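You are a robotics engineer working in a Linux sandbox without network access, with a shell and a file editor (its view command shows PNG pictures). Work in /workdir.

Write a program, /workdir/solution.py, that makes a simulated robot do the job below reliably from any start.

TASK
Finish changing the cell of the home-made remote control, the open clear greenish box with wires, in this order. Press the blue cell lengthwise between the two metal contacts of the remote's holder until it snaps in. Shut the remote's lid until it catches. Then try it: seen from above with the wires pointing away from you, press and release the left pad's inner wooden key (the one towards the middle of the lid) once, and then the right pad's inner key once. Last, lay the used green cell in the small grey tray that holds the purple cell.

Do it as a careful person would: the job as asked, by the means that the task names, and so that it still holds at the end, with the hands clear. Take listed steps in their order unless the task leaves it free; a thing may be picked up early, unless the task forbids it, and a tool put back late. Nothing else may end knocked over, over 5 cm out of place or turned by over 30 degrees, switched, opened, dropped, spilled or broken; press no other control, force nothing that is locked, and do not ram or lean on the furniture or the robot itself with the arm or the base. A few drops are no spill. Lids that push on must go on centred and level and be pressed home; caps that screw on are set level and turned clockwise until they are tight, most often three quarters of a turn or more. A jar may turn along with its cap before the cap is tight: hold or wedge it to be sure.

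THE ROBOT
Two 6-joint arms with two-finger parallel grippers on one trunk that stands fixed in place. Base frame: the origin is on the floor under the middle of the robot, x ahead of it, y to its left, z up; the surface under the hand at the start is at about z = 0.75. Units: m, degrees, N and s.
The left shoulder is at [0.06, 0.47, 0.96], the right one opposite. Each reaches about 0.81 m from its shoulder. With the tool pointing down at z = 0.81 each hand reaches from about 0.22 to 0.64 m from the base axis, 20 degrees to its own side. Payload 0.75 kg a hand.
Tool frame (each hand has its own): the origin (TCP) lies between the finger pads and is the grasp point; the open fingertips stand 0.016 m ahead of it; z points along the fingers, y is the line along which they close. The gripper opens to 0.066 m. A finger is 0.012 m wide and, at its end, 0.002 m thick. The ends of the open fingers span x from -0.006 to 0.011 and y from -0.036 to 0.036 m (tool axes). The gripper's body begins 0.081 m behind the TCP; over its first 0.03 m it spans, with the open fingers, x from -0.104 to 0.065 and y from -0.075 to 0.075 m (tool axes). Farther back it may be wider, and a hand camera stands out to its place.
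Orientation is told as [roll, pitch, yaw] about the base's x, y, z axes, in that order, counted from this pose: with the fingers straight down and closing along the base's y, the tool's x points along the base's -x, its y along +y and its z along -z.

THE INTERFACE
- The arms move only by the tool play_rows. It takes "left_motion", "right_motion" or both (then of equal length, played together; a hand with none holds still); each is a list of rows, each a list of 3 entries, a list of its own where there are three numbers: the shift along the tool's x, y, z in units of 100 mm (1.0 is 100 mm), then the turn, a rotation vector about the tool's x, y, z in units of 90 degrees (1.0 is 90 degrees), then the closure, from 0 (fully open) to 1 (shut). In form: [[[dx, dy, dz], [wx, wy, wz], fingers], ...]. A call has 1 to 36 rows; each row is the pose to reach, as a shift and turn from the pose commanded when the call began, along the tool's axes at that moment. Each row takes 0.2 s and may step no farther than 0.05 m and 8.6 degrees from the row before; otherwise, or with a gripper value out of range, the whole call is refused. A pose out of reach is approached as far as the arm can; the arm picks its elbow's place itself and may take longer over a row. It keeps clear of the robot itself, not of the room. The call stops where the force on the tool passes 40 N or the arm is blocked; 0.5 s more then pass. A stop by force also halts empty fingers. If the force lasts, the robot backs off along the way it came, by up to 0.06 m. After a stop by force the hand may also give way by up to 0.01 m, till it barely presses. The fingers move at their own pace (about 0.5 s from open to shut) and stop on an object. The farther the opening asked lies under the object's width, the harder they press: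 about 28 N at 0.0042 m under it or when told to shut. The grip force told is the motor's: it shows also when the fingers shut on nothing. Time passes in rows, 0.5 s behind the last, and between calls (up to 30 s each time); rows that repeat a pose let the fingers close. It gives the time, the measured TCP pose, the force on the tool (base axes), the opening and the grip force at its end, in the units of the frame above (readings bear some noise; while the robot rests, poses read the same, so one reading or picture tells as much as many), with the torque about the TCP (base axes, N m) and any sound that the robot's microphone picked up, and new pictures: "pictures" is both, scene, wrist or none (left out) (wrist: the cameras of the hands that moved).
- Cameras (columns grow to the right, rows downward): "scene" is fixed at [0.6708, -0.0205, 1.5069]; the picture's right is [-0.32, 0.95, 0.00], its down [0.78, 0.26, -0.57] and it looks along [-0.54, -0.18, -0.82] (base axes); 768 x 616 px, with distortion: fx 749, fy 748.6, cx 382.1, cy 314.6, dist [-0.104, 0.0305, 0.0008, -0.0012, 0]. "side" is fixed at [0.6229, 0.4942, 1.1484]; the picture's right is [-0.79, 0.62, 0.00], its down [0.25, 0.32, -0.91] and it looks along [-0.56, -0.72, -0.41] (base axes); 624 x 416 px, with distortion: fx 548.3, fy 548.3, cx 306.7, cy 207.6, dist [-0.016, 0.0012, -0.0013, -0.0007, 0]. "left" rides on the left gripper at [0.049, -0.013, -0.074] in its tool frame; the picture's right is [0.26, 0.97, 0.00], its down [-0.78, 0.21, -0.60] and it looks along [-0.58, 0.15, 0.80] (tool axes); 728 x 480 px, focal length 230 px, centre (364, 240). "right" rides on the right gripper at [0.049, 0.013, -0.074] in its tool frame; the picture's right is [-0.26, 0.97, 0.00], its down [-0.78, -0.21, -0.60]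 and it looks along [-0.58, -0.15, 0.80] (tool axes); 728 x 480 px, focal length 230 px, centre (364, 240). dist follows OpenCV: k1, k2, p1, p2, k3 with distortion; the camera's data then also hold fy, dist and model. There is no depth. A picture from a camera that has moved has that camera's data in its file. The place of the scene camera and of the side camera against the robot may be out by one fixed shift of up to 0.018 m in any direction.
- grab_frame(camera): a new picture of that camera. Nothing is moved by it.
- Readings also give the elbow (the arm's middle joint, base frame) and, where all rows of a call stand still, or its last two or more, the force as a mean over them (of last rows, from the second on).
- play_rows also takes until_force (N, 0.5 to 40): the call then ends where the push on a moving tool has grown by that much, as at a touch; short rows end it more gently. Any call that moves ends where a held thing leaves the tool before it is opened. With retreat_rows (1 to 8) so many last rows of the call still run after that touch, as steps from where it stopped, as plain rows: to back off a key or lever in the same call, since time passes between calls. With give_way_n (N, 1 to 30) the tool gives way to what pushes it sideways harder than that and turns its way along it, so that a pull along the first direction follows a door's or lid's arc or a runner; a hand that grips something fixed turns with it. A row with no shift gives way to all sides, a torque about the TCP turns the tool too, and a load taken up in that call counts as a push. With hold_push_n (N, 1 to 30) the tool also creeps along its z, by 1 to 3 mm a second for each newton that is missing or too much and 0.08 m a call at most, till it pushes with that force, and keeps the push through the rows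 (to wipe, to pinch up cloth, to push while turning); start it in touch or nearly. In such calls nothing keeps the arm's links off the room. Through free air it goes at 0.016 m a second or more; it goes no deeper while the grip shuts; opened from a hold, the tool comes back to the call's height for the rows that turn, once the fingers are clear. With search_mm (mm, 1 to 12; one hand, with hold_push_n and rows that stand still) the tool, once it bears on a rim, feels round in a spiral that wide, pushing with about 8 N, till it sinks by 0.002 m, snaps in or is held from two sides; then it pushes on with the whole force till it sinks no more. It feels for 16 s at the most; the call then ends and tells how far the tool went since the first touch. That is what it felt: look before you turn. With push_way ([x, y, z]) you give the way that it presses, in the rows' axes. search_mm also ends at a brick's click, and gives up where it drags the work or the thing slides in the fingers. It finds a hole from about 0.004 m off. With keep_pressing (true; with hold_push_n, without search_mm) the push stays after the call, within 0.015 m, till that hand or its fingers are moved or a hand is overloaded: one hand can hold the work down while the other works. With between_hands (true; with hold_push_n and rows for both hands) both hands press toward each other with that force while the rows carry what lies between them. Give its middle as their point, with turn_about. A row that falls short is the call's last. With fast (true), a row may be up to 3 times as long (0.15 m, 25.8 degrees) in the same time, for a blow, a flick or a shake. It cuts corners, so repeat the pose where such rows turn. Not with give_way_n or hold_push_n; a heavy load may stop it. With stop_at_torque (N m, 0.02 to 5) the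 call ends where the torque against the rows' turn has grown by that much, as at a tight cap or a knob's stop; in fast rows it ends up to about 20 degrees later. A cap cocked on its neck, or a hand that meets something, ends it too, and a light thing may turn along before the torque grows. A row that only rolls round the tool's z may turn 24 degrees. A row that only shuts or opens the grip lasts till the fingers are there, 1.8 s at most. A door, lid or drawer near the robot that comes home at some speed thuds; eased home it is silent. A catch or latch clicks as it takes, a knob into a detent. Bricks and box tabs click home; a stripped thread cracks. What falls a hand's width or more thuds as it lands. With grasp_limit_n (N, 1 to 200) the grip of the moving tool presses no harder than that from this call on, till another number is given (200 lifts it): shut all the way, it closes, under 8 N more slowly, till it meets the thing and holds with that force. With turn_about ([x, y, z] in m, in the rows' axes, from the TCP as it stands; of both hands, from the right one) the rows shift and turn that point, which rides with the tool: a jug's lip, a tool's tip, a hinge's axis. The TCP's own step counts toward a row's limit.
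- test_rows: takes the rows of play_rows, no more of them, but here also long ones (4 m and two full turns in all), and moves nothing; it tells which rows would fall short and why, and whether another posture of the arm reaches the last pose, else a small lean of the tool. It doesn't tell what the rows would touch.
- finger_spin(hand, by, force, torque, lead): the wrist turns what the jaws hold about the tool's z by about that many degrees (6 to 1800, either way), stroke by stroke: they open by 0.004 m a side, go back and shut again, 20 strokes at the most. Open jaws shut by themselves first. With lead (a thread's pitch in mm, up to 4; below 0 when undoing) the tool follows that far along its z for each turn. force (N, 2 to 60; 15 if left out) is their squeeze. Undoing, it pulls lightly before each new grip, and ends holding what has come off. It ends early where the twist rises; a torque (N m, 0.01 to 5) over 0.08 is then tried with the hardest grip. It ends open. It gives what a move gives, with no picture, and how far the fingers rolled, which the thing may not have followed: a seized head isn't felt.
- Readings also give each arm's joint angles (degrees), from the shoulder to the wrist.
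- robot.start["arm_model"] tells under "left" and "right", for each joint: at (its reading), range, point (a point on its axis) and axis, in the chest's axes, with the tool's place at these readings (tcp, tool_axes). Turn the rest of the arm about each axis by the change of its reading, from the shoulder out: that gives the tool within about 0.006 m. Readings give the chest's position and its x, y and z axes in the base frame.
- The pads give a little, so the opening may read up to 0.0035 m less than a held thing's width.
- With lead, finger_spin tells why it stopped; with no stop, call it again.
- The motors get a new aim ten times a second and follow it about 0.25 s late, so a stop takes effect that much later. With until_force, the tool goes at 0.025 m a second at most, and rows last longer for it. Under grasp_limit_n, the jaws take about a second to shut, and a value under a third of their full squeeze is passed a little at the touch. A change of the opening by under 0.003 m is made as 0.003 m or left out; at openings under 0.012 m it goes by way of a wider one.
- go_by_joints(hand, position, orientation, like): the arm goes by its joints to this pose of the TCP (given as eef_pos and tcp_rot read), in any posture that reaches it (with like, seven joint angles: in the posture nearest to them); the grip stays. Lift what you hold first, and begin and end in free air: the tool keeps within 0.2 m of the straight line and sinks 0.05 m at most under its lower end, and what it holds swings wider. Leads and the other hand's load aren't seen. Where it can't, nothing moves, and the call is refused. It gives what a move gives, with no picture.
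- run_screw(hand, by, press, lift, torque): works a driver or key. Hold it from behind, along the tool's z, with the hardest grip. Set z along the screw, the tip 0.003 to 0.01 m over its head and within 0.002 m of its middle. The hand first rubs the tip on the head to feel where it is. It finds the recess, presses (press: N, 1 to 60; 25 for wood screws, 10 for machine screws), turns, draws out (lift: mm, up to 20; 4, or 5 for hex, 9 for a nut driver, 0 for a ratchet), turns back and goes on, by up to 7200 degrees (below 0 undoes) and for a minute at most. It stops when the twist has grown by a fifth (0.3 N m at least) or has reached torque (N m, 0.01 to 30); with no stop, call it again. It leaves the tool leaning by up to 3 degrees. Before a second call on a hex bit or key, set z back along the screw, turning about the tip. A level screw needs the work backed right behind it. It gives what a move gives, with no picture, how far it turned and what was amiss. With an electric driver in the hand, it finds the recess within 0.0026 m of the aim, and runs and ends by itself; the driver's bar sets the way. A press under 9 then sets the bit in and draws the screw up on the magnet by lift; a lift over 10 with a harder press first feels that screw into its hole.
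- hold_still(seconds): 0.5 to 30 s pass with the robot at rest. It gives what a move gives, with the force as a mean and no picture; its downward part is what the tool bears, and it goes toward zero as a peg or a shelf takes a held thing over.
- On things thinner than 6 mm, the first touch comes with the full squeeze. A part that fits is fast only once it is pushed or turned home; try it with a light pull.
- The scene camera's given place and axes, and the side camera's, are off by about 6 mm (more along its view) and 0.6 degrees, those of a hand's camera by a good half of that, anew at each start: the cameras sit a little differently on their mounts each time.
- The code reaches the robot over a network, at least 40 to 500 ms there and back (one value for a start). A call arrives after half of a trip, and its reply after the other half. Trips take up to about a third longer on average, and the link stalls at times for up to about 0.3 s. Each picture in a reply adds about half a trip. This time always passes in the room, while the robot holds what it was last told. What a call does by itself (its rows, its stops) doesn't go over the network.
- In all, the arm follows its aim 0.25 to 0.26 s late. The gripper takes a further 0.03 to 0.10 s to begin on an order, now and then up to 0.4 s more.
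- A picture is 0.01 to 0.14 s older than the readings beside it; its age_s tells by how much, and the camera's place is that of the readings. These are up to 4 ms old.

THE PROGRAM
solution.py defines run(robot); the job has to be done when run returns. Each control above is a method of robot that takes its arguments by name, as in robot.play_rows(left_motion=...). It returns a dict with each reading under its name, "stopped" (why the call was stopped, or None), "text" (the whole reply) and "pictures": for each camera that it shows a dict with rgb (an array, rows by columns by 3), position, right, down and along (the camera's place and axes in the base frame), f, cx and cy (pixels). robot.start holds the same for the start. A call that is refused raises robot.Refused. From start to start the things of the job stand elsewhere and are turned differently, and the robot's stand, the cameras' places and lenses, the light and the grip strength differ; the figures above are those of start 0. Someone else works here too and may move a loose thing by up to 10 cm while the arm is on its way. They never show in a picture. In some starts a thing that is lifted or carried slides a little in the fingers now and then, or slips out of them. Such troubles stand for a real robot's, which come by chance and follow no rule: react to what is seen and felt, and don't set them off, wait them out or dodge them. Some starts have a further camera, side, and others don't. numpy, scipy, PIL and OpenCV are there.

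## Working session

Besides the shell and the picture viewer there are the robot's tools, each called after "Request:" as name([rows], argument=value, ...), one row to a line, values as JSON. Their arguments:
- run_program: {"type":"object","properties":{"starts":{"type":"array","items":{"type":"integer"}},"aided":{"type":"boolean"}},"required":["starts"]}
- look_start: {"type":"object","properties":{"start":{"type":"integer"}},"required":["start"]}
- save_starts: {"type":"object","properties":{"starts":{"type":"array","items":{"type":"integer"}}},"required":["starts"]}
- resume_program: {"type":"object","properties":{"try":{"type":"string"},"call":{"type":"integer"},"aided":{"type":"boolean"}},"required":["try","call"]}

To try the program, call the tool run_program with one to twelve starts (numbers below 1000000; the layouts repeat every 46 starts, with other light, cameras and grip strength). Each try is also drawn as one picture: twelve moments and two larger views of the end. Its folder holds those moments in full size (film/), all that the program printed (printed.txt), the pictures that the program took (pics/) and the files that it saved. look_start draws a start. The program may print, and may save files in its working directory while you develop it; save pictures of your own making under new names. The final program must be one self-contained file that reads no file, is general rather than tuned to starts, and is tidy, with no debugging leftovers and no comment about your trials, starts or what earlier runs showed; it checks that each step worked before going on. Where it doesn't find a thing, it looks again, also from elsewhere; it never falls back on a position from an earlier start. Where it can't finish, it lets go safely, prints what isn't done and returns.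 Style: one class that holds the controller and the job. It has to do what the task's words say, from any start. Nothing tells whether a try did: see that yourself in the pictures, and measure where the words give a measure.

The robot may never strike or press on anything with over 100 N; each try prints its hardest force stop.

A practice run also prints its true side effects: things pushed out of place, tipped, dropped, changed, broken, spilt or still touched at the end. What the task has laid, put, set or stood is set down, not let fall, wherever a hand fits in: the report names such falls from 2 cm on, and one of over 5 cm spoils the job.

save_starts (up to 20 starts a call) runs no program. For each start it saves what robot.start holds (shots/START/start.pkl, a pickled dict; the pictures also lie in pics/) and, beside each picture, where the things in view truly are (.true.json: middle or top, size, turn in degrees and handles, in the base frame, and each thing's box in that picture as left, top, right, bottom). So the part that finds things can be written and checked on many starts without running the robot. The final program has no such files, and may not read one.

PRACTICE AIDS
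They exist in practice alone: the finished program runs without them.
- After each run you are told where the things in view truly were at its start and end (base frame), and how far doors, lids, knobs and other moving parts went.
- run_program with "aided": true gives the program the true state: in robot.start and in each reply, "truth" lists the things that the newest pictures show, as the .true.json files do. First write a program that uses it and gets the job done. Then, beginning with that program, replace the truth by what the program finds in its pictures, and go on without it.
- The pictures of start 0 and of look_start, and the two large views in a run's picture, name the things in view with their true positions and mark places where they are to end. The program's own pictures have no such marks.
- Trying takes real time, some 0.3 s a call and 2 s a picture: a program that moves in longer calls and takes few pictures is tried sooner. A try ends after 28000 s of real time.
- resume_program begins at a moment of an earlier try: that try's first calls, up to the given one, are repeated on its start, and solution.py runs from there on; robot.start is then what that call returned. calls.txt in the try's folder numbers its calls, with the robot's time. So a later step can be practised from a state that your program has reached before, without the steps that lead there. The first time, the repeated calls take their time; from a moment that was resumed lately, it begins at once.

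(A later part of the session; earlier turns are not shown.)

```bash
cd /workdir; cat src/38_models.py src/50_plan.py src/40_arm.py; cat dbg.py x1.py dg.sh seg.sh
```

```text
KEY, LID_EDGE, LID_HAZE, BLUE = (210, 176, 124), (160, 162, 140), (94, 94, 72), (35, 96, 190)
KEYS = ((-24, -13.4, -4.2, 14), (17.4, 27, -2.1, 15), (-40.7, -23.3, 13.8, 24.7), (26.8, 43.7, 15.4, 25.2),
        (-40.8, -23.9, -12.8, -2.7), (26.1, 42.1, -12.2, -2.8), (-52.1, -41.5, -1, 14.4), (43.1, 52.6, -2.6, 14.4))
LID_PARTS = parts_of([(*key, 24, 24.6, KEY, None) for key in KEYS], [
    (0.7, LID_EDGE, rim_of(-49.2, 47.3, -37.1, 32.9, 19.3)), (0.6, LID_EDGE, rim_of(-45.9, 47.3, -33.7, 29.8, 19.9)),
    *[(0.7, LID_EDGE, [(x, -35, 20), (x, 31.5, 20)]) for x in (-16.2, -13.4, 16.3)]])
CELL_PARTS = parts_of([], [(11.6, BLUE, [(-23.9, -22.3, 10.4), (22.7, -22.3, 10.4)])])

TRAY_RIM, TRAY_WALL, TRAY_FLOOR = (153, 163, 166), (76, 81, 85), (116, 125, 126)
PURPLE, PRINT, PURPLE_AT = (140, 92, 195), (199, 181, 220), mm(0, 24.5, 11.2)
TRAYS = [model_of(  # the purple cell may lie anywhere along its slot
    box_corners(-46, 46, -41, 41, 0, 14),
    parts_of([(-41.7, 41.7, -37.8, 37.8, 0, 2.6, TRAY_WALL, None), (-38, 38, -26.8, 26.8, 0, 2.9, TRAY_FLOOR, None)],
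             [*[(2.7, TRAY_RIM, [(-37.2, y, 7.7), (37.2, y, 7.7)]) for y in (-11.3, 11.3)],
              (12.8, PURPLE, [(x - 22.8, 24.5, 11.2), (x + 21.7, 24.5, 11.2)])]),
    parts_of([], [(2.5, TRAY_RIM, rim_of(-40.5, 40.5, -35.6, 35.6, 13, 9.3)),
                  *[(1.9, PRINT, [(x - 14.6, y, 15.5), (x + 15.4, y, 15.5)]) for y in (22.7, 28)]])) for x in (0, -10, 10)]

HINGE, SEAT, CATCH = mm(0, -37.7, 14), mm(0.2, -22.2, 9), mm(2, 26, 20)
INNER_KEYS = {'left': mm(-17.7, 5, 24.5), 'right': mm(21.2, 6.5, 24.5)}
LID_OPEN, LID_AJAR = np.radians(121), 1.0
LID_DEPTH, LID_THICKNESS, LID_SHADOW = mm(70.7, 6, 98)
TIP_FLOOR, LAID_HEIGHT, DIP = 0.0118, 0.0152, np.radians(13)

# The ridges that no lead may cross, the point from which a lead is drawn away, how far inside its crossings it is
# pinched (as a share of their distance), and the fingers' height and widest gap for that.
CLEARINGS = {
    'remote': SimpleNamespace(
        ridges=[mm((x, y, 14), (to_x, to_y, 14)) for x, y, to_x, to_y in (
            (-48.7, -34, -48.7, 30), (-46, 32, -8, 32), (10, 32, 45, 32), (47.3, 30, 47.3, -34))],
        source=mm(0, -15, 14), inward=0.3, height=0.0155, gap=0.062),
    'tray': SimpleNamespace(
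        ridges=[mm((-27, y, 8), (27, y, 8)) for y in (-11.3, 11.3)], source=mm(0, 0, 8), inward=0, height=0.01, gap=0.025)}

# Where a cell is brought: its places, the heights above them at which the hand looks again, how far it keeps from the
# lid while it is high, how near it has to come, how low the fingers may go, and how far they open.
BERTHS = {
    'remote': SimpleNamespace(
        places=[rigid(SEAT + mm(0, 0, 12))], lifts=mm(22, 12, 5, 0), lead=mm(0, 20, 0),
        tolerance=mm(2, 1.6, 1.4), floor=0.012, gap=0.019),
    'tray': SimpleNamespace(
        places=[rigid(mm(0, -0.5, 12), (0, 0, yaw)) for yaw in (0, np.pi)], lifts=mm(28, 14, 0), lead=0,
        tolerance=mm(5, 2.5, 3), floor=0, gap=0.019)}


def on_holder(cell):
    """Whether a cell (remote's frame) can be pressed home; with one end on top of a contact it would wedge."""
    return cell[0, 0] > 0.96 and abs(cell[2, 0]) < 0.15 and all(np.abs(cell[:3, 3] - SEAT) < mm(5, 4, 13))


def leads_over(view, place, ridges):
    """Points where a lead lies across these pale ridges of a thing; it shows as a dark or coloured gap in them."""
    gaps, lines = [], [np.linspace(a, b, int(norm(b - a) / 0.0005)) for a, b in ridges]
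    for points in lines:
        across = np.outer(mm(-0.8, -0.4, 0, 0.4, 0.8), np.cross((0, 0, 1), unit(points[-1] - points[0])))
        pixels = project(view, carry(inv(view.pose) @ place, points[:, None] + across))
        pale = uniform_filter1d(sample(view.rgb[..., :2].min(2), pixels).max(1), 5)
        gaps.append(np.c_[points, pale][sample(view.free, pixels).min(1) > 0.99])
    gaps = np.vstack(gaps)
    return gaps[gaps[:, 3] < 0.52 * np.median(gaps[:, 3]), :3]


def lid_pose(angle):
    """Takes points of the shut lid to where they are when it is open by angle."""
    return turned(np.eye(4), (angle, 0, 0), HINGE)


def lid_point(angle, radius, out):
    """A point between the two pads, so far from the hinge and so far out from the lid's underside."""
    return carry(lid_pose(angle), HINGE + (CATCH[0], radius, out))


def remote_model(lid):
    """The remote with its lid open by this angle; once that is nearly shut, the cell is in its holder."""
    hull, layers = box_corners(-51, 49.5, -40, 35, 0, 14), [BOX_PARTS]
    if lid < LID_AJAR:
        hull = np.vstack([hull, carry(lid_pose(lid), box_corners(-53, 53, -6, 28, 26, 27))])
        layers = [(*BOX_PARTS[:2], 0.6 * BOX_PARTS[2] + 0.4 * np.array(LID_HAZE)), CELL_PARTS]
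    return model_of(hull, *layers, (carry(lid_pose(lid), LID_PARTS[0]), *LID_PARTS[1:]))


# ---------------------------------------------------------------- room for the hand, and ways to hold a cell

def lattice(xs, ys, zs):
    return np.stack(np.meshgrid(xs, ys, zs), -1).reshape(-1, 3) / 1000


OPEN_GAP, PICK_GAP, LOOSE_GAP, PRESS_GAP = 0.066, 0.023, 0.0159, 0.006
HOVER, CARRY_HEIGHT, GRIP_DEPTH = 0.105, 0.038, 0.0048
IN_SIGHT = mm(30, 0, 58)  # a point of the tool's frame that its camera sees well
GRIPPER = [ConvexHull(corners).equations for corners in (
    *(mm(*hull) for hull in FINGER_HULLS), box_corners(-104, 65, -15, 64, -140, -81), box_corners(25, 75, -15, 27, -95, -55))]
CARRIED = ConvexHull(box_corners(-30, 40, -15, 1, 4, 20)).equations
PLATFORM = lattice([200], np.arange(-400, 401, 12), [800, 830])
BOX_POINTS = np.vstack([lattice(np.linspace(-49, 48, 14), [-3, 9, 21, 33], [15]), lattice([-49, 48], [-37, -29, -21, -12], [14])])
LID_POINTS = np.vstack([lattice(np.linspace(-49, 48, 14), np.linspace(-30, 33, 9), [14, 20]),
                        *(lattice(key[:2], key[2:], [26]) for key in KEYS)])
GRIPS = [rigid((offset, 0, 0), (0, pitch, 0)) @ tip_at((0, 0, -GRIP_DEPTH), (side, 0, 0))
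         for side in (1, -1) for offset in mm(0, -10, 10) for pitch in np.radians(range(-28, 29, 4))]
ROLLS = np.radians(range(-30, 31, 5))


def clearance(pose, gap, obstacles, hulls=GRIPPER):
    """About the least distance between the hand and the points."""
    points = (obstacles - pose[:3, 3]) @ pose[:3, :3]
    points[:, 1] = np.abs(points[:, 1]) - gap / 2
    return min((points @ hull[:, :3].T + hull[:, 3]).max(1).min() for hull in hulls)


def strain(arm, pose):
    """Nothing for a pose well within the arm's range, and about one where it nears the end of its length or roll."""
    return (max(0, stretch(arm, pose) - 0.95) / 0.014) ** 2 + (max(0, abs(joints_of(arm, pose)[5]) - 2.6) / 0.15) ** 2


def holding(place, grip, roll):
    """The tool's pose for a grip on a cell at place, with the hand rolled about the cell."""
    return place @ rigid(turn=(roll, 0, 0)) @ grip


def easiest_roll(arm, place, grip, gap, obstacles):
    """How awkward a grip on a cell at place is at its best, and the roll for that."""
    best = (np.inf, 0.0)
    for roll in sorted(ROLLS, key=abs):
        pose = holding(place, grip, roll)
        cost = (roll / 0.3) ** 2 + (grip[0, 2] / 0.4) ** 2 + (carry(grip, TIP)[0] / 0.012) ** 2
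        cost += strain(arm, pose) if cost < best[0] else 0
        cost += (max(0, 0.009 - clearance(pose, gap, obstacles)) / 0.005) ** 2 if cost < best[0] else 0
        best = min(best, (cost, roll))
    return best


def fingertips(pose, gap):
    return carry(pose, np.vstack([finger_points(FINGER_HULLS[0][:4], gap, side) for side in (1, -1)]))


def detours(start, end, centre):
    """Ways from start to end, all as complex numbers, that keep at a distance from centre."""
    start, end = start - centre, end - centre
    turn = np.angle(end / start)
    for sweep in (turn, turn - np.sign(turn) * 2 * np.pi):
        for radius in (0.1, 0.13):
            first, last = (np.arccos(min(1, radius / abs(point))) for point in (start, end))
            angles = np.arange(max(first, 0.45), abs(sweep) - last, 0.45)
            arc = np.minimum(radius, abs(start) * (1 + 0.6 * angles)) * np.exp(1j * (np.angle(start) + np.sign(sweep) * angles))
            yield centre + np.r_[start, arc, end]


def route(arm, goal, gap, obstacles, lid):
    """Goals that lead to goal clear of the obstacles: straight, round the point lid or, last of all, over it."""
    straight = way_between(arm, arm.at, goal, 0.003)
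    ways = [[]] + [[rigid((0, 0, lift)) @ straight[int(share * len(straight))] for share in (0.1, 0.9)] for lift in (0.04, 0.09)]
    for spots in detours(*(complex(*point[:2]) for point in (arm.at[:3, 3], goal[:3, 3], lid))):
        lengths = np.cumsum(np.abs(np.diff(spots)))
        poses = [straight[int(length / (lengths[-1] + 1e-6) * len(straight))] for length in lengths[:-1]]
        ways.append([rigid((spot.real - pose[0, 3], spot.imag - pose[1, 3], 0)) @ pose for spot, pose in zip(spots[1:], poses)])

    def cost(goals):
        poses = np.array(way_through(arm, arm.at, goals, 0.012))
        room = np.array([clearance(pose, gap, obstacles, GRIPPER + [CARRIED] * bool(arm.held)) for pose in poses])
        climb = poses[:, 2, 3].max() - max(arm.at[2, 3], goal[2, 3])
        tight = (np.maximum(0, 0.022 - room) / 0.01) ** 2 + (np.maximum(0, 0.004 - room) / 0.002) ** 2
        lean = norm(poses[:, :2, 2], axis=1).max()
        return tight.sum() + 0.06 * len(poses) + (lean / 0.35) ** 4 + climb * (400 if arm.held else 40)

    return min(([leaned(arm, pose) for pose in way] + [goal] for way in ways), key=cost)


# ---------------------------------------------------------------- arms

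HANDS = ('left', 'right')
DOWN = np.diag([-1.0, 1.0, -1.0])
WRIST_TO_TOOL = np.array([[0, 0, 1.0], [0, 1, 0], [-1, 0, 0]])
FULL_STRETCH, MOST_STRETCH, PRESS_STRETCH, EASY_STRETCH = 0.983, 0.971, 0.961, 0.948
STRETCH_STEP, MOST_ROLL = 0.0022, 2.95
STIFFNESS = np.array([250.0, 246.0, 700.0, 115.0, 115.0, 115.0])
SHOULDER, INWARD = np.eye(6)[1], np.array([0, -0.5, 1, 0, -0.5, 0])


def tool_pose(position, angles):
    pose = rigid(position)
    pose[:3, :3] = Rotation.from_euler('xyz', angles, degrees=True).as_matrix() @ DOWN
    return pose


def wrist_of(arm, pose):
    return pose[:3, 3] - arm.hand * pose[:3, 2] - arm.shoulder


def stretch(arm, pose):
    return norm(wrist_of(arm, pose)) / (arm.upper + arm.fore)


def joints_of(arm, pose):
    """Waist, shoulder, elbow and the three wrist angles for a tool pose."""
    x, y, z = wrist_of(arm, pose)
    bend = np.arccos(np.clip((x * x + y * y + z * z - arm.upper ** 2 - arm.fore ** 2) / (2 * arm.upper * arm.fore), -1, 1))
    waist = np.arctan2(y, x)
    pitch = np.arctan2(-z, np.hypot(x, y)) - np.arctan2(arm.fore * np.sin(bend), arm.upper + arm.fore * np.cos(bend))
    w = (rigid(turn=(0, 0, waist)) @ rigid(turn=(0, pitch + bend, 0)))[:3, :3].T @ pose[:3, :3] @ WRIST_TO_TOOL.T
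    return np.array([waist, pitch, bend, np.arctan2(w[1, 0], -w[2, 0]), np.arccos(w[0, 0]), np.arctan2(w[0, 1], w[0, 2])])


def pose_of(arm, q):
    pose = rigid(arm.shoulder, (0, 0, q[0])) @ rigid(turn=(0, q[1], 0)) @ rigid((arm.upper, 0, 0), (0, q[2], 0))
    pose = pose @ rigid((arm.fore, 0, 0), (q[3], 0, 0)) @ rigid(turn=(0, q[4], 0)) @ rigid((arm.hand, 0, 0), (q[5], 0, 0))
    pose[:3, :3] = pose[:3, :3] @ WRIST_TO_TOOL
    return pose


def give_of(arm, q, force):
    """How far the joints must be commanded past q for the fingertips to push with this force."""
    tip = carry(pose_of(arm, q), TIP)
    jacobian = np.array([carry(pose_of(arm, q + 1e-5 * step), TIP) - tip for step in np.eye(6)]) / 1e-5
    return jacobian @ force / STIFFNESS


def leaned(arm, pose, most=MOST_STRETCH, least=0.0, about=TIP):
    """The pose, leaned about a point of the tool till the arm's stretch lies between least and most."""
    about = carry(pose, about)
    for _ in range(14):
        excess = stretch(arm, pose) - np.clip(stretch(arm, pose), least, most)
        if abs(excess) < 1e-6:
            break
        pose = turned(pose, np.clip(3 * excess, -0.08, 0.08) * unit(np.cross(pose[:3, 2], wrist_of(arm, pose))), about)
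    return pose


def reachable(arm, pose, most=EASY_STRETCH):
    """The pose, leaned and rolled back as far as the arm needs."""
    pose = leaned(arm, pose, most)
    roll = joints_of(arm, pose)[5]
    return pose @ rigid(turn=(0, 0, np.clip(roll, -MOST_ROLL, MOST_ROLL) - roll))


def tip_at(point, across, along=(0, 0, -1)):
    """The tool pose with its fingertips at point, pointing along, and with its camera on the side across."""
    return frame(point, along, across) @ rigid(-TIP)


def way_between(arm, start, goal, pace):
    """Poses along the straight way, with the wrist's roll kept inside its range."""
    roll = joints_of(arm, start)[5], joints_of(arm, goal)[5]
    count = int(max(norm(goal[:3, 3] - start[:3, 3]) / pace, abs(roll[1] - roll[0]) / 0.11,
                    norm(rotvec(inv(start) @ goal)) / 0.11)) + 1
    most = max(MOST_STRETCH, stretch(arm, start), stretch(arm, goal)) + 1e-6
    poses = []
    for share in np.arange(1, count + 1) / count:
        between = start + share * (goal - start)
        pose = leaned(arm, frame(between[:3, 3], between[:3, 2], (-1, 0, 0)), most)
        poses.append(pose @ rigid(turn=(0, 0, roll[0] + share * (roll[1] - roll[0]) - joints_of(arm, pose)[5])))
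    return poses


def way_through(arm, start, goals, pace):
    poses = [start]
    for goal in goals:
        poses += way_between(arm, poses[-1], goal, pace)
    return poses[1:]


def joint_way(arm, start, end, pace):
    """Poses on the way from one set of joint angles to another."""
    count = int(max(norm(pose_of(arm, end)[:3, 3] - pose_of(arm, start)[:3, 3]) / pace, np.abs(end - start).max() / 0.1)) + 1
    return [pose_of(arm, start + share * (end - start)) for share in np.arange(1, count + 1) / count]


def fine_way(arm, start, goal, span, pace, slack=0.002):
    """A short way that ends with the shoulder going down and the elbow opening, since the hand lands surely only then.

    For that the tool leans a little, if the stretch is near span already. A rise of the shoulder up to slack is left out.
    """
    onward = min(stretch(arm, start) + STRETCH_STEP, FULL_STRETCH)
    span = onward if abs(span - onward) < 0.012 else span
    start, end = joints_of(arm, start), joints_of(arm, leaned(arm, goal, span, span))
    if end[1] > start[1] - slack:
        return joint_way(arm, start, np.where(SHOULDER, np.maximum(start, end), end), pace)
    above = end - 0.014 * SHOULDER + 0.012 * INWARD
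    return joint_way(arm, start, above, pace) + joint_way(arm, above, end, pace / 2)


def lag_of(arm):
    """How far the joints trail their command; what exceeds the elbow's friction is only noise in the command's reach."""
    lag = joints_of(arm, arm.at) - joints_of(arm, arm.aim)
    return lag + (np.clip(lag[2], *arm.lag[:, 2]) - lag[2]) * INWARD


def aims_for(arm, poses):
    """Joint commands that take the tool through the poses, each joint led by the lag that it shows in its direction.

    Also gives how far each joint has gone since it last turned back.
    """
    q, lag = joints_of(arm, arm.at), lag_of(arm)
    travel, aims = np.zeros(6), []
    for pose in poses:
        step = joints_of(arm, pose) - q
        wanted = np.where(np.abs(step) > 6e-4, np.where(step > 0, *arm.lag), lag)
        if abs(wanted[1] - lag[1]) > 0.015:
            aims.append(q - wanted)
        travel = np.where(travel * step > 0, travel + step, step)
        q, lag = q + step, wanted
        aims.append(q - lag)
    return aims, travel




import pickle,sys,time,traceback,os
np.set_printoptions(precision=1,suppress=True,linewidth=200)
class Dbg(CellChange):
    def __init__(self,robot):
        self.pics=[]; self.calls=[]; self.truth={}; self.f=open('log.txt','w'); self.stack=[]; self.t=0; self.t0=time.time(); self.moving='blue'
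        super().__init__(robot); self.note(robot.start)
    @property
    def tag(self): return self.stack[-1] if self.stack else ''
    def say(self,*a): print(*a,file=self.f,flush=True)
    def note(self,reply):
        for t in reply.get('truth') or []:
            n=t['name']
            if n=='lithium cell':
                c=np.array(t['centre']); known={k:norm(c-self.truth[k]['centre']) for k in ('blue','green','purple') if k in self.truth}
                n=next((k for k,d in known.items() if d<0.003),None)
                if n is None and 'purple' not in self.truth and t['tilt']>5 and c[1]>0.03 and abs(t['yaw']+89)<3 and c[2]<0.765: n='purple'
                if n is None: n='blue' if ('blue' not in self.truth and t['yaw']==-90) else 'green' if 'green' not in self.truth else self.moving
            if 'centre' in t: self.truth[n]=t
    def read(self,reply):
        super().read(reply); self.t=reply['t']
        self.calls.append(dict(tag=self.tag,t=reply['t'],arms={a.name:(a.at,getattr(a,'aim',None),a.opening) for a in self.arms},r={k:v for k,v in reply.items() if k not in('pictures','truth','arm_model')}))
        extra=[k for k in reply if not k.startswith(('left_','right_','chest','arm_model')) and k not in('t','stopped','text','pictures','truth') and 'joints allow' not in k]
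        if reply.get('stopped') or extra: self.say('  !!',reply['t'],reply.get('stopped'),{k:reply[k] for k in extra})
        return reply
    def grab(self,camera):
        reply=self.robot.grab_frame(camera=camera); self.note(reply); v=view_of(reply['pictures'][camera])
        if reply.get('heard'): self.say('  !! heard at grab',reply['heard'])
        v.cam=camera; v.tag=self.tag; v.truth=dict(self.truth); v.n=len(self.pics); v.found={}; v.lid=self.lid; v.loaded=self.loaded; v.known={k:p for k,p in self.places.items() if k not in self.missing}; v.t=self.t
        for a in self.arms:
            if a.name==camera: v.mount=a.mount; v.opening=a.opening; v.held=a.held and dict(vars(a.held))
        self.pics.append(v); return v
    def follow(self,arm,goals,*a,**k):
        super().follow(arm,goals,*a,**k); g=goals[-1]; e=(arm.at[:3,3]-g[:3,3])*1e3
        if norm(e)>3 or VERBOSE or self.tag in('insert',): self.say('     move',arm.name,self.t,len(goals),'err',e,'str %.3f'%stretch(arm,g),'lean %.0f'%np.degrees(np.arccos(-g[2,2])))
    def true_of(self,name):
        t=self.truth.get({'remote':'remote control','tray':'cell tray'}.get(name,name))
        if t is None: return None
        return rigid(t['centre'] if name in HUES else [*t['centre'][:2],t['foot_top_z'][0]],[0,0,np.radians(t['yaw'])])
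    def find(self,view,name):
        known=None if name in self.missing else self.places[name]; t0=time.time(); del SCORES[:]; ok=super().find(view,name); o=f'   {view.n} {view.cam} {name} {SCORES[:1]+SCORES[1:][-1:]} {time.time()-t0:.1f}s'
        if not ok: self.say(o,'NOT FOUND'); return ok
        P=view.found[name]=self.places[name]; T=self.true_of(name)
        if known is not None: o+=f' d{(P[:3,3]-known[:3,3])*1e3}'
        else: o+=f' at{P[:3,3]*1e3}'
        if T is not None and (known is None or norm(P[:3,3]-T[:3,3])>.025): o+=f' vs true{(P[:3,3]-T[:3,3])*1e3}'
        if hasattr(view,'tool'):
            o+=f' tip{carry(inv(P)@view.tool,TIP)*1e3}'
            h=next(a.held for a in self.arms if a.name==view.cam)
            if h and name not in HUES:
                C=inv(P)@view.tool@h.cell; o+=f' cell{C[:3,3]*1e3} {C[1:3,0]*57.3}'
                if T is not None and h.colour in self.truth: o+=f" true{carry(inv(T),self.truth[h.colour]['centre'])*1e3}"
        if name=='remote' and T is not None and 'remote control lid' in self.truth: o+=f" lid {self.truth['remote control lid']['now']:.0f} rc {np.round(T[:2,3]*1e3).astype(int)} {self.truth['remote control']['yaw']:.0f}"
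        self.say(o); return ok
    def check_grip(self,arm,view):
        self.moving=arm.held.colour; del SCORES[:]; super().check_grip(arm,view); c=view.inhand=arm.held.cell
        if VERBOSE or len(SCORES)>1 or self.tag=='pick': self.say('     held',view.n,SCORES,arm.opening,(c[:3,3]-TIP)*1e3,'%.1f'%(c[2,0]*57.3),'taken',(arm.held.taken[:3,3]-TIP)*1e3,'%.1f'%(arm.held.taken[2,0]*57.3))
    def cell_in(self,arm,colour,name):
        C=super().cell_in(arm,colour,name); T=self.true_of(name)
        self.say('   cell_in',C[:3,3]*1e3,C[:3,0]*57.3,*(('true',carry(inv(T),self.truth[colour]['centre'])*1e3,self.truth[colour]['tilt']) if T is not None and colour in self.truth else ())); return C
    def measure_cell(self,arm):
        C=super().measure_cell(arm); self.say('   measured',SCORES[-1],C[:3,3]*1e3,C[:3,0]*57.3); return C
    def push(self,arm,contact,force):
        h=super().push(arm,contact,force); self.say('   push',force,repr(h),'lean %.0f'%np.degrees(np.arccos(-contact[2,2]))); return h
    def pick(self,colour,costs):
        i,k=np.unravel_index(costs.argmin(),costs.shape); g=GRIPS[k]; self.moving=colour
        c,r=easiest_roll(self.arms[i],self.places[colour],g,PICK_GAP,self.obstacles())
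        self.say('   plan',HANDS[i],'total %.1f here %.1f'%(costs.min(),c),'side',np.sign(g[0,0]),'off %.0f pitch %.0f roll %.0f'%(carry(g,TIP)[0]*1e3,g[0,2]*57.3,r*57.3))
        return super().pick(colour,costs)
    def attempt(self,step):
        def logged():
            try: return step()
            except Exception as e:
                self.say('SETBACK',self.t,repr(e))
                if not isinstance(e,RuntimeError): self.say(traceback.format_exc())
                raise
        return super().attempt(logged)
    def save(self):
        for v in self.pics: v.rgb=cv2.imencode('.png',v.rgb.astype(np.uint8))[1]; v.free=cv2.imencode('.png',v.free.astype(np.uint8))[1]
        pickle.dump(dict(pics=self.pics,calls=self.calls,arms=self.arms),open('log.pkl','wb'))
VERBOSE=False
SCORES=[]
def _spy(f):
    def g(*a,**k):
        r=f(*a,**k); SCORES.append(round(float(r[1]),2)); return r
    return g
align,search,fit_cell=_spy(align),_spy(search),_spy(fit_cell)
def _wrap(name):
    inner=getattr(Dbg,name)
    def method(self,*a,**k):
        self.stack.append(name); self.say(' '*(len(self.stack)-1)+name,*[x if isinstance(x,(str,int,float)) else x.name for x in a if isinstance(x,(str,int,float,SimpleNamespace))],'t=%.0f/%.0f'%(self.t,time.time()-self.t0))
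        try: return inner(self,*a,**k)
        finally: self.stack.pop()
    setattr(Dbg,name,method)
for _n in 'pull_lead uncover_cell calibrate survey inspect find_plus_end pick lower insert let_go leave_in_remote set_down press_cell raise_lid swing_lid press try_key recover'.split(): _wrap(_n)
_gl=groove_lead
def groove_lead(view,cell):
    r=_gl(view,cell); J.say('     groove',view.n,'axis',cell[:2,0],'%.2f'%r); return r
def run(robot):
    global J
    J=Dbg(robot)
    try: main(J) if 'main' in globals() else J.run()
    finally: J.say('END',J.t,round(time.time()-J.t0),len(J.pics)); J.save()
_sc=Dbg.shift_cell
def shift_cell(self,arm,grip,slide,height,turn):
    c=_sc(self,arm,grip,slide,height,turn); T=self.true_of('remote'); tr=carry(inv(T),self.truth['blue']['centre'])*1e3 if T is not None and 'blue' in self.truth else np.zeros(3)
    self.say('   HELD%+.1f'%(slide*1e3),'%.1f,%.1f,%.1f'%tuple((c[:3,3]-(0,SEAT[1],0))*1e3),'%.0fd'%(c[2,0]*57.3),'tip%.0f'%(1e3*fingertips(inv(self.places['remote'])@arm.at,arm.opening)[:,2].min()),'T%.1f,%.0f'%(tr[0],tr[2])); return c
Dbg.shift_cell=shift_cell
_lo=leads_over
def leads_over(*a):
    r=_lo(*a)
    if len(r): J.say('   LEADS',len(r),r.min(0)[:2]*1e3,r.max(0)[:2]*1e3)
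    return r
_cf=Dbg.comes_free
def comes_free(self,arm):
    p=self.places['remote']; r=_cf(self,arm); self.say('   FREE',r,'%.1f'%(1e3*(carry(inv(p)@self.places['remote'],SEAT)[2]-SEAT[2]))); return r
Dbg.comes_free=comes_free
python lg.py $1 "${2:-HELD|FREE|measured|push (12|17|22|27) |SETBACK|END|LEADS|!!.*force|Error}" | sed -E 's/stopped in row [0-9]* \([a-z]* hand\): the force on the tool passed its limit at ([0-9]+) N[^;]*/F\1 /g; s/RuntimeError//g; s/measured ([0-9.]+) \[ ?/M\1[/g; s/HELD//g; s/ lean / L/g' | cut -c1-${3:-1300}
# seg.sh RUN from-regex count
grep -v "stops so far" runs/$1/log.txt | grep -m1 -A$3 -E "$2" | sed -E 's/ +/ /g; s/\[ /[/g; s/ [0-9.]+s / /; s/(left|right) //' | cut -c1-${4:-125}
```

```bash
cd /workdir; ./seg.sh 022_start4 "^pick|^ *pick" 75 150
```

```text
pick blue t=40/31
 plan total 0.4 here 0.0 side -1.0 off 0 pitch 0 roll 0
 move 42.9 2 err [-0.1 2.5 5.6] str 0.543 lean 7
 8 blue [1.0] d[1.6 1. 2.2] tip[1.1 -2.1 98. ]
 9 blue [0.96] d[1.5 -1.6 -1.4] tip[-4.7 -0.9 47.8]
 move 48.2 5 err [2.3 1.6 1.7] str 0.566 lean 1
 10 blue [0.91] d[0.8 -0.7 0.3] tip[-3.2 1.1 16.5]
 11 blue [0.78] d[0.7 0.2 -0.4] tip[0.8 -1.7 -4.5]
 move 54.2 4 err [1.4 0.5 3.6] str 0.543 lean 4
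 held 12 [0.82] 0.0124 [1.6 -0. -6.2] -2.4 taken [0.9 0. -4.5] -1.2
insert t=54/43
 lower remote t=54/43
 move 62.2 6 err [-0.1 -1.2 -3.1] str 0.895 lean 6
 move 67.8 6 err [0.8 2. -3.2] str 0.970 lean 10
 move 70.4 6 err [-2.6 -2.2 -11.1] str 0.925 lean 8
 move 73.0 6 err [-1.5 -0.6 -3.9] str 0.807 lean 8
 21 remote [0.79] d[4.2 -1.3 0.5] tip[5.7 2.9 37.3] cell[3. 3. 43.5] [0.1 13.1] true[3.5 2.4 45. ] lid 120 rc [340 -123] 101
 22 remote [0.75] d[0. 0.8 0.7] tip[5.4 -21.3 25.2] cell[3. -21.2 31.3] [0.6 11.6] true[3.1 -21. 33. ] lid 120 rc [340 -123] 101
 23 remote [0.74] d[0. -0.2 0. ] tip[6.7 -22.5 20.4] cell[4.4 -22.3 26.5] [-0.1 11.9] true[3.8 -22.1 28. ] lid 120 rc [340 -123] 101
 24 remote [0.74] d[0.3 -0.3 -0.1] tip[9.2 -20.8 15.2] cell[6.4 -20.5 21.4] [0.3 13.1] true[6.4 -19.6 23. ] lid 120 rc [340 -123] 101
 25 remote [0.74] d[0.1 0.2 -0.1] tip[8.5 -21.5 14.3] cell[5.8 -21.2 20.4] [-0. 13.3] true[6.2 -20.6 22. ] lid 120 rc [340 -123] 101
 move 88.5 3 err [0.3 -1. -0.7] str 0.724 lean 9
 26 remote [0.71] d[-0.2 0.2 -0. ] tip[4.5 -22.6 13.3] cell[2. -22.4 19.2] [-0.2 12.2] true[1.9 -21.8 21. ] lid 120 rc [340 -123] 101
 HELD-3.5 2.0,-0.2,19.5 12d tip12 T1.9,21
 move 90.5 3 err [0.7 0.9 -0.7] str 0.727 lean 8
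 27 remote [0.72] d[0.1 -0.1 -0.1] tip[2.7 -23.1 12.4] cell[0.8 -23. 18.2] [-0.3 11. ] true[0.7 -22.5 20. ] lid 120 rc [340 -123] 101
 HELD-3.5 0.2,-0.7,18.6 11d tip11 T0.7,20
 move 92.6 3 err [0.6 -1.3 -0.8] str 0.731 lean 7
 28 remote [0.71] d[0.3 -2.8 0.1] tip[1.4 -23.2 11. ] cell[-0.3 -23.2 16.7] [0. 9.7] true[-1.4 -23.1 19. ] lid 121 rc [340 -125] 101
 HELD-3.5 -0.9,-0.9,17.2 10d tip10 T-1.4,19
 move 94.4 2 err [0. 0.7 0.3] str 0.763 lean 4
 29 remote [0.76] d[-0.6 -1.8 -0.1] tip[1. -23.5 10.7] cell[0.4 -23.5 16.3] [0.5 -0.5] true[-1.4 -23.1 19. ] lid 121 rc [340 -126] 101
 HELD-2.5 -0.4,-1.2,17.3 2d tip10 T-1.4,19
 move 96.3 2 err [0.1 0.5 0.4] str 0.765 lean 4
 30 remote [0.77] d[0. -1.3 -0. ] tip[0.9 -23.5 10.9] cell[0.3 -23.5 16.6] [0.3 -1.8] true[-0.5 -23.3 19. ] lid 121 rc [340 -128] 101
 HELD-2.5 -0.3,-1.3,17.4 1d tip10 T-0.5,19
 move 98.1 2 err [-0.7 0.3 0.7] str 0.770 lean 4
 31 remote [0.78] d[-0.8 -1.5 0.1] tip[0.9 -23.3 11.1] cell[0.4 -23.4 16.7] [0.4 -1.8] true[-1.4 -23.1 19. ] lid 122 rc [339 -129] 101
 HELD-2.5 -0.3,-1.2,17.6 0d tip10 T-1.4,19
 leave_in_remote t=98/100
 32 remote [0.76] d[0.1 1.1 9.5] tip[0.9 -24.7 10.7] lid 122 rc [340 -128] 101
 FREE False -0.0
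 move 107.7 1 err [-1.8 -2.1 -1.7] str 0.769 lean 4
 move 110.8 4 err [-2.1 -3.6 -3.6] str 0.769 lean 4
 33 remote [0.14, 0.72] d[-9.1 -5.4 21.8] tip[0.6 -28.3 8.7] lid 125 rc [334 -134] 99
 FREE False -0.0
 move 120.0 4 err [-0.6 -2.6 -2.6] str 0.769 lean 4
 34 remote [0.03, 0.72] d[-8.5 -7. 23.7] tip[0.6 -28.3 8.7] lid 125 rc [334 -136] 100
 move 123.2 3 err [-1.6 -2.4 -1.8] str 0.770 lean 5
 FREE False -0.0
 move 126.1 1 err [-1.4 -2.1 -2.3] str 0.770 lean 5
 move 129.7 4 err [-1.5 -2.9 -3.3] str 0.769 lean 5
 35 remote [0.03, 0.08] NOT FOUND
 FREE False -0.0
 move 138.9 4 err [-0.4 -1.6 -2.9] str 0.770 lean 5
 36 remote [0.05, 0.72] d[-10.1 -8.4 23.8] tip[0.6 -28.3 8.8] lid 125 rc [333 -137] 100
 FREE False -0.0
 37 remote [0.06, 0.16] NOT FOUND
SETBACK 149.5 RuntimeError('the remote is not where it was')
recover t=150/191
inspect remote t=153/196
 survey remote t=153/196
 move 158.0 16 err [-1.1 -1.4 6.5] str 0.566 lean 0
 38 scene remote [0.41, 0.29] NOT FOUND
 39 side remote [0.0, 0.13] NOT FOUND
 40 remote [0.27, 0.33] NOT FOUND
 move 167.4 8 err [-0.3 0.4 5.2] str 0.566 lean 0
 41 remote [0.35, 0.48] at[593.8 126.4 744.3] vs true[239.8 227.4 -192.7] tip[-189.7 308.2 188.6] lid 125 rc [354 -101] 1
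 move 174.6 8 err [1.6 0.2 4. ] str 0.566 lean 0
 42 remote [0.01, 0.22] NOT FOUND
SETBACK 180.1 RuntimeError('the remote is not where it was')
recover t=180/259
inspect remote t=180/259
 survey remote t=180/259
 move 186.0 17 err [-0.1 -1.8 -3.9] str 0.948 lean 4
 43 remote [0.39, 0.29] NOT FOUND
```

```bash
cd /workdir; ./dg.sh 022; cat src/35_align.py
```

```text
== 022_start11
+3.5 -4.9,0.3,21.6 -11d tip16 T-4.5,22 ; +3.5 -1.3,-0.9,20.5 -10d tip15 T-0.7,21 ; +3.5 1.5,-1.4,20.7 -9d tip15 T2.2,21 ; +3.5 1.6,-1.7,21.0 -8d tip16 T2.1,22 ; +2.5 0.6,-0.5,18.1 -1d tip13 T1.1,19 ; FREE True 0.1 ; M0.97[-0.8 -22.5 15. ] [57.3 0.4 1.5] ; push 12 'snap' L5 ; END 264.6 254 70
== 022_start12
+3.5 -1.8,1.2,18.2 -10d tip12 T-1.7,19 ; +3.5 0.8,1.2,16.7 -9d tip11 T1.3,17 ; +3.5 0.6,1.7,15.9 -8d tip10 T0.6,16 ; +2.5 0.4,2.1,15.6 -1d tip10 T0.7,16 ; +2.5 0.4,2.1,15.7 -0d tip10 T0.3,16 ; +2.5 0.4,2.2,15.9 -0d tip10 T0.2,16 ; FREE True -0.2 ; M0.99[0.3 -22. 14. ] [57.3 -0.5 -2.3] ; push 12 'snap' L1 ; END 233.1 244 72
== 022_start13
-3.5 2.9,1.7,19.7 12d tip14 T3.0,20 ; -3.5 -0.3,2.0,19.8 11d tip14 T-1.0,20 ; -3.5 -1.4,0.7,20.2 10d tip14 T-1.9,20 ; -2.5 -0.3,-0.7,16.2 1d tip11 T-0.8,16 ; FREE True 0.1 ; M0.92[-0.8 -22.6 15.2] [57.2 -0.6 3.8] ; push 12 'snap' L2 ; END 235.0 244 69
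== 022_start17
-3.5 3.6,1.4,19.8 12d tip11 T3.0,21 ; -3.5 1.5,1.4,19.3 10d tip10 T1.2,20 ; -3.5 -0.7,0.9,17.9 9d tip9 T-0.8,19 ; -3.5 -0.8,1.4,17.9 7d tip9 T-1.8,18 ; -2.5 -0.2,2.2,17.4 1d tip9 T-1.3,18 ; -2.5 -0.1,2.4,17.6 -0d tip10 T-0.3,18 ; -2.5 -0.1,2.5,17.9 0d tip10 T-0.3,19 ; FREE True 0.2 ; M0.92[0. -22.4 14.4] [57.3 -1. -0.5] ; push 12 'snap' L11 ; END 247.7 256 70
== 022_start25
SETBACK 93.7 ('the blue cell has slid in the fingers') ; !! 98.3 stopped in row 5 (left hand): the held thing left the tool; the commanded pose is now the measured one {'stopped in row 5  ; !! 194.7 stopped in row 6 (left hand): the held thing left the tool; the commanded pose is now the measured one {'stopped in row 6 ; SETBACK 195.5 ('the left arm was stopped (stopped in row 6 (left hand): the held thing left the tool; the commanded po ; SETBACK 219.4 ('the blue cell has slid in the fingers') ; SETBACK 271.8 ('the remote is not where it was') ; M1.0[-13.1 -42.1 22.8] [57.3 -0.4 -1.1] ; FREE True -6.4 ; -3.5 4.9,-1.5,21.3 10d tip16 T2.2,22 ; -3.5 1.7,-0.3,22.0 9d tip17 T-1.7,23 ; -3.5 1.4,-0.2,19.9 7d tip15 T-1.7,21 ; -2.5 2.2,-1.4,15.9 1d tip11 T-1.0,17 ; FREE True -0.1 ; M0.9[0.8 -22.9 13. ] [57.3 -1.4 0. ] ; push 12 'snap' L13 ; !! 399.9 stopped in row 3 (left hand): the held thing left the tool; the commanded pose is now the measured one {'stopped in row 3 ; SETBACK 535.6 ('the hand did not settle at the tray') ; END 595.3 587 146
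== 022_start4
-3.5 2.0,-0.2,19.5 12d tip12 T1.9,21 ; -3.5 0.2,-0.7,18.6 11d tip11 T0.7,20 ; -3.5 -0.9,-0.9,17.2 10d tip10 T-1.4,19 ; -2.5 -0.4,-1.2,17.3 2d tip10 T-1.4,19 ; -2.5 -0.3,-1.3,17.4 1d tip10 T-0.5,19 ; -2.5 -0.3,-1.2,17.6 0d tip10 T-1.4,19 ; FREE False -0.0 ; FREE False -0.0 ; FREE False -0.0 ; FREE False -0.0 ; FREE False -0.0 ; SETBACK 149.5 ('the remote is not where it was') ; SETBACK 180.1 ('the remote is not where it was') ; SETBACK 263.4 ('the blue cell is not in the remote') ; M0.99[-11.8 -22.1 16.1] [ 54.4 -2. -18. ] ; FREE True -0.3 ; +3.5 -2.9,-1.2,20.0 -12d tip15 T-4.5,27 ; +3.5 -0.1,-2.1,19.9 -11d tip15 T-1.3,27 ; +3.5 1.9,-2.4,19.7 -10d tip15 T0.7,27 ; +3.5 1.8,-1.8,19.2 -9d tip14 T0.5,27 ; +2.5 0.8,-1.1,16.0 -1d tip11 T0.5,25 ; FREE True -0.0 ; M0.98[0.2 -22.6 14.4] [57.3 -0.4 -2.3] ; push 12 'snap' L11 ; SETBACK 525.4 ('the green cell was not found') ; SETBACK 612.7 ('the green cell was not found') ; SETBACK 699.8 ('the green cell was not found') ; SETBACK 786.9 ('the green cell was not found') ; SETBACK 874.0 ('the green cell was not found') ; SETBACK 961.9 ('the green cell was not found') ; SETBACK 1048.9 ('the green cell was not found') ; SETBACK 1136.3 ('the green cell was not found') ; SETBACK 1223.5 ('the green cell was not found') ; END 1228.1 1039 200
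== 022_start5
+3.5 -1.5,-2.4,21.7 -8d tip15 T-1.1,22 ; +3.5 0.9,-0.3,21.6 -7d tip15 T1.6,22 ; +3.5 1.7,0.4,21.8 -6d tip15 T1.1,22 ; +2.5 0.9,2.2,18.9 -1d tip12 T1.7,19 ; FREE True 0.1 ; M0.98[0.1 -22.3 13.9] [57.2 1.3 -2.4] ; push 12 'snap' L3 ; END 205.9 217 60
== 022_start7
+3.5 -1.6,0.1,21.0 -11d tip14 T-0.5,20 ; +3.5 0.0,0.2,22.6 -10d tip16 T1.5,22 ; +3.5 0.6,1.5,20.3 -8d tip14 T1.3,19 ; +2.5 -1.0,0.4,16.0 -1d tip11 T0.1,15 ; FREE True -0.1 ; M0.97[-0.6 -21.9 14.7] [57.2 -1.4 2.5] ; push 12 '' L17 ; M0.96[-0.4 -22.2 10.7] [57.2 -1.1 -2.4] ; push 17 'snap' L20 ; !! 194.0 stopped in row 4 (left hand): the held thing left the tool; the commanded pose is now the measured one {'stopped in row 4 ; !! 197.0 stopped in row 4 (left hand): the held thing left the tool; the commanded pose is now the measured one {'stopped in row 4 ; LEADS 18 [ 12.4 -11.3] [20.9 11.3] ; END 401.4 379 88
# ---------------------------------------------------------------- drawn models and their match with a picture

TABLE_COLOUR = (58, 58, 56)


def parts_of(boxes, wires):
    """The corners (m), widths (m) and colours of boxes and wires given in mm, from the bottom up."""
    parts = []
    for x0, x1, y0, y1, z0, z1, top, side in boxes:
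        ring = [(x0, y0), (x1, y0), (x1, y1), (x0, y1)]
        parts.append((z1, [(x, y, z1) for x, y in ring], 0, top))
        for a, b in zip(ring, ring[1:] + ring[:1]) if side else ():
            parts.append((z0 + 0.01 * z1, [(*a, z0), (*b, z0), (*b, z1), (*a, z1)], 0, side))
    for width, colour, points in wires:
        points = np.array(points, float).reshape(-1, 3)
        for _ in range(2):
            a, b = points[:-1], points[1:]
            inner = np.stack([0.75 * a + 0.25 * b, 0.25 * a + 0.75 * b], 1).reshape(-1, 3)[1:-1]
            points = np.vstack([points[:1], inner, points[-1:]])
            parts.append(((a[2] + b[2] + width) / 2, [a, b, b, a], width, colour))
            if width > 1.9:
                parts.append(((a[2] + b[2] - width) / 2, [a, b, b, a], width + 1, np.multiply(colour, 0.45)))
    _, corners, widths, colours = zip(*sorted(parts, key=lambda part: part[0]))
    return mm(*corners), mm(*widths), np.array(colours, float)


def rim_of(x0, x1, y0, y1, z, corner=4):
    """The points of a wire round a rectangle."""
    ring = np.array([(x1, y0), (x1, y1), (x0, y1), (x0, y0)], float)
    points = [point + corner * unit(other - point) for k, point in enumerate(ring) for other in (ring[k - 1], point, ring[k - 3])]
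    return [(x, y, z) for x, y in [((x0 + x1) / 2, y0), *points, ((x0 + x1) / 2, y0)]]


def box_corners(x0, x1, y0, y1, z0, z1):
    return mm(*[(x, y, z) for x in (x0, x1) for y in (y0, y1) for z in (z0, z1)])


def model_of(hull, *layers):
    """A model to paint layer over layer, and to compare inside the outline of hull."""
    corners, widths, colours = (np.concatenate(column) for column in zip(*layers))
    return SimpleNamespace(hull=hull, corners=corners, widths=widths, paints=np.c_[colours, corners[..., 2].mean(1)].tolist())


def draw(view, model, place, window, fine=3):
    """Colours, heights and mask of the model at place (camera frame) in a window of the picture."""
    def spots(points):
        return np.clip(((project(view, points) - window.origin) * window.scale + 0.5) * fine - 0.5, -2e4, 2e4)

    corners = carry(place, model.corners)
    along = corners[:, 1] - corners[:, 0]
    across = unit(np.cross(along, corners[:, 0])) * model.widths[:, None] / 2
    along = unit(along) * model.widths[:, None] / 8
    corners += across[:, None] * [[1], [1], [-1], [-1]] + along[:, None] * [[-1], [1], [1], [-1]]
    canvas = np.empty((window.size[1] * fine, window.size[0] * fine, 4), np.float32)
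    canvas[:] = (*TABLE_COLOUR, 0)
    for quad, paint in zip(np.rint(spots(corners) * 16).astype(np.int32), model.paints):
        cv2.fillConvexPoly(canvas, quad, paint, 8, 4)
    canvas = cv2.resize(canvas, window.size, interpolation=cv2.INTER_AREA)
    mask = np.zeros(canvas.shape[:2], np.float32)
    cv2.fillConvexPoly(mask, cv2.convexHull(np.rint(spots(carry(place, model.hull)) / fine).astype(np.int32)), 1)
    return canvas[..., :3], canvas[..., 3], mask


def features(rgb):
    """Brightness and two colour contrasts, all but free of the light's strength."""
    total = rgb.sum(-1) + 60
    red, green, blue = np.moveaxis(rgb, -1, 0)
    return np.stack([0.5 * np.log(total), 4 * (red - green) / total, 2 * (red + green - 2 * blue) / total], -1).astype(np.float32)


def detail(image, mask, sigma=0.9):
    """The band of detail of an image inside a mask."""
    fine, coarse = (blur(image * mask[..., None], s) / (blur(mask, s)[..., None] + 1e-3) for s in (sigma, 4 * sigma))
    return fine - coarse


def window_of(view, model, place, grain):
    """The part of the picture round the model, resampled to about grain metres a pixel."""
    hull = carry(place, model.hull)
    if hull[:, 2].min() < 0.02:
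        return None
    scale = min(1.0, hull[:, 2].mean() / view.focal[0] / grain)
    pixels = project(view, hull)
    origin = np.maximum(pixels.min(0) - 6 / scale, 0).round()
    size = tuple(int(n) for n in (np.minimum(pixels.max(0) + 6 / scale, view.rgb.shape[1::-1]) - origin) * scale)
    if min(size) < 12:
        return None
    warp = np.array([[1 / scale, 0, origin[0]], [0, 1 / scale, origin[1]]])
    rgb, free = (cv2.warpAffine(image, warp, size, flags=cv2.INTER_LINEAR | cv2.WARP_INVERSE_MAP)
                 for image in (view.rgb if scale > 0.9 else blur(view.rgb, 0.45 / scale), view.free))
    return SimpleNamespace(origin=origin, size=size, scale=scale, rgb=rgb, free=(free > 0.99).astype(np.float32))


def align(view, model, guess, spread, grains=(0.002, 0.001, 0.0005), start=None, steps=6):
    """Moves the model from guess till its drawing matches the picture; gives its pose and the correlation.

    spread tells how far the guess may be off, along and about the model's axes.
    """
    expected = inv(view.pose) @ guess
    place = expected if start is None else inv(view.pose) @ start
    stiffness = 1 / np.asarray(spread) ** 2
    score = 0.0
    for grain in grains:
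        window = window_of(view, model, place, grain)
        if window is None:
            return guess, 0.0
        real = features(window.rgb)
        rays = rays_of(view, np.stack(np.meshgrid(*map(np.arange, window.size)), -1) / window.scale + window.origin)
        for _ in range(steps):
            rgb, height, mask = draw(view, model, place, window)
            mask *= window.free
            use = mask > 0
            if use.sum() < 100:
                return guess, 0.0
            made, seen = detail(features(blur(rgb, 0.6)), mask), detail(real, mask)[use]
            made *= np.sqrt((seen ** 2).sum(0) / ((made[use] ** 2).sum(0) + 1e-9)).clip(0.4, 1.5)
            gx, gy = (np.gradient(made, axis=axis)[use] for axis in (1, 0))
            made, ray = made[use], rays[use]
            depth = (cv2.dilate(height, np.ones((3, 3)))[use] + place[:3, 2] @ place[:3, 3]) / (ray @ place[:3, 2])
            slope = np.stack([gx, gy, -gx * ray[:, :1] - gy * ray[:, 1:2]], -1) @ place[:3, :3]
            slope *= (view.focal[0] * window.scale / depth)[:, None, None]
            jacobian = np.concatenate([slope, np.cross(carry(inv(place), ray * depth[:, None])[:, None], slope)], -1)
            miss = ((made - seen) ** 2).sum(1)
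            weight = cv2.erode(mask, np.ones((3, 3)))[use] / (1 + miss / (4 * np.median(miss) + 1e-9)) / (12 * miss.mean() + 1e-9)
            weighted = (jacobian * weight[:, None, None]).reshape(-1, 6).T
            offset = inv(place) @ expected
            step = np.linalg.solve(weighted @ jacobian.reshape(-1, 6) + np.diag(stiffness),
                                   weighted @ (made - seen).ravel() + stiffness * np.r_[offset[:3, 3], rotvec(offset)])
            place = place @ rigid(1.3 * step[:3], 1.3 * step[3:])
            score = float((made * seen).sum() / (norm(made) * norm(seen) + 1e-9))
            if max(norm(step[:3]), 0.04 * norm(step[3:])) < grain / 25:
                break
    return view.pose @ place, score


def flattened(view, level, grain):
    """A level grid over the work area, with the picture's colour at each point and whether it is in sight."""
    grid = np.stack(np.meshgrid(*(np.arange(*span, grain) for span in WORK_AREA), level, indexing='ij'), -1)[:, :, 0]
    points = carry(inv(view.pose), grid)
    pixels = project(view, points)
    free = (sample(view.free, pixels) > 0.99) & (points[..., 2] > 0.4 * norm(points, axis=-1))
    rgb = cv2.remap(blur(view.rgb, 1.0), pixels.astype(np.float32), None, cv2.INTER_LINEAR, borderMode=cv2.BORDER_REPLICATE)
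    return grid, rgb, free.astype(np.float32)


def bare_table(view, level):
    """Points of the work area, whether each is in sight, and whether it shows anything but the bare table."""
    grid, rgb, free = flattened(view, level, 0.003)
    ground = cv2.medianBlur(rgb.astype(np.uint8), 41).astype(np.float32)
    contrast = features(rgb) - features(ground)
    taken = (contrast[..., 0] > 0.12) | (norm(contrast[..., 1:], axis=-1) > 0.15) | (ground.mean(2) > 1.8 * np.median(ground))
    return grid.reshape(-1, 3), free.ravel() > 0, taken.ravel()


def candidates(view, model, count=5, grain=0.003):
    """Likely poses of a model that lies on the table: its top view is turned and laid over the flattened picture."""
    grid, rgb, free = flattened(view, TABLE + 0.008, grain)
    flat = detail(features(rgb), free) * free[..., None]
    half = int(norm(model.hull[:, :2], axis=1).max() / grain)
    above = SimpleNamespace(focal=np.full(2, 1 / grain), centre=np.full(2, half), dist=None)
    window = SimpleNamespace(origin=0, scale=1, size=(2 * half + 1,) * 2)
    best, yaws = np.zeros(free.shape, np.float32), np.zeros(free.shape)
    for yaw in np.radians(np.arange(0, 360, 8)):
        rgb, _, mask = draw(above, model, inv(frame((0, 0, 1.008), (0, 0, -1), (0, 1, 0))) @ rigid(turn=(0, 0, yaw)), window)
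        top = detail(features(rgb), mask) * mask[..., None]
        match = sum(cv2.filter2D(flat[..., k], -1, top[..., k], borderType=cv2.BORDER_CONSTANT) for k in range(3)) / norm(top)
        energy = cv2.filter2D((flat ** 2).sum(-1), -1, mask, borderType=cv2.BORDER_CONSTANT)
        match /= np.sqrt(np.maximum(energy, 0) + 0.1 * norm(top) ** 2)
        yaws[match > best] = yaw
        best = np.maximum(best, match)
    peaks = np.argwhere((best == cv2.dilate(best, np.ones((7, 7)))) & (best > 0.1))
    peaks = sorted(peaks, key=lambda peak: -best[tuple(peak)])[:count]
    return [rigid((*grid[i, j, :2], TABLE), (0, 0, yaws[i, j])) for i, j in peaks]


def search(view, model, guesses, rated):
    """The model's best pose anywhere in the picture; rated(pose, correlation) gives the pose with its score."""
    spread = [0.02] * 3 + [0.1] * 3
    rough = [rated(*align(view, model, guess, spread, (0.004, 0.002))) for guess in [*guesses, *candidates(view, model)]]
    found = [rated(*align(view, model, pose, spread, (0.002, 0.001))) for pose, _ in sorted(rough, key=lambda one: -one[1])[:2]]
    return max(found, key=lambda one: one[1], default=(None, 0.0))
```

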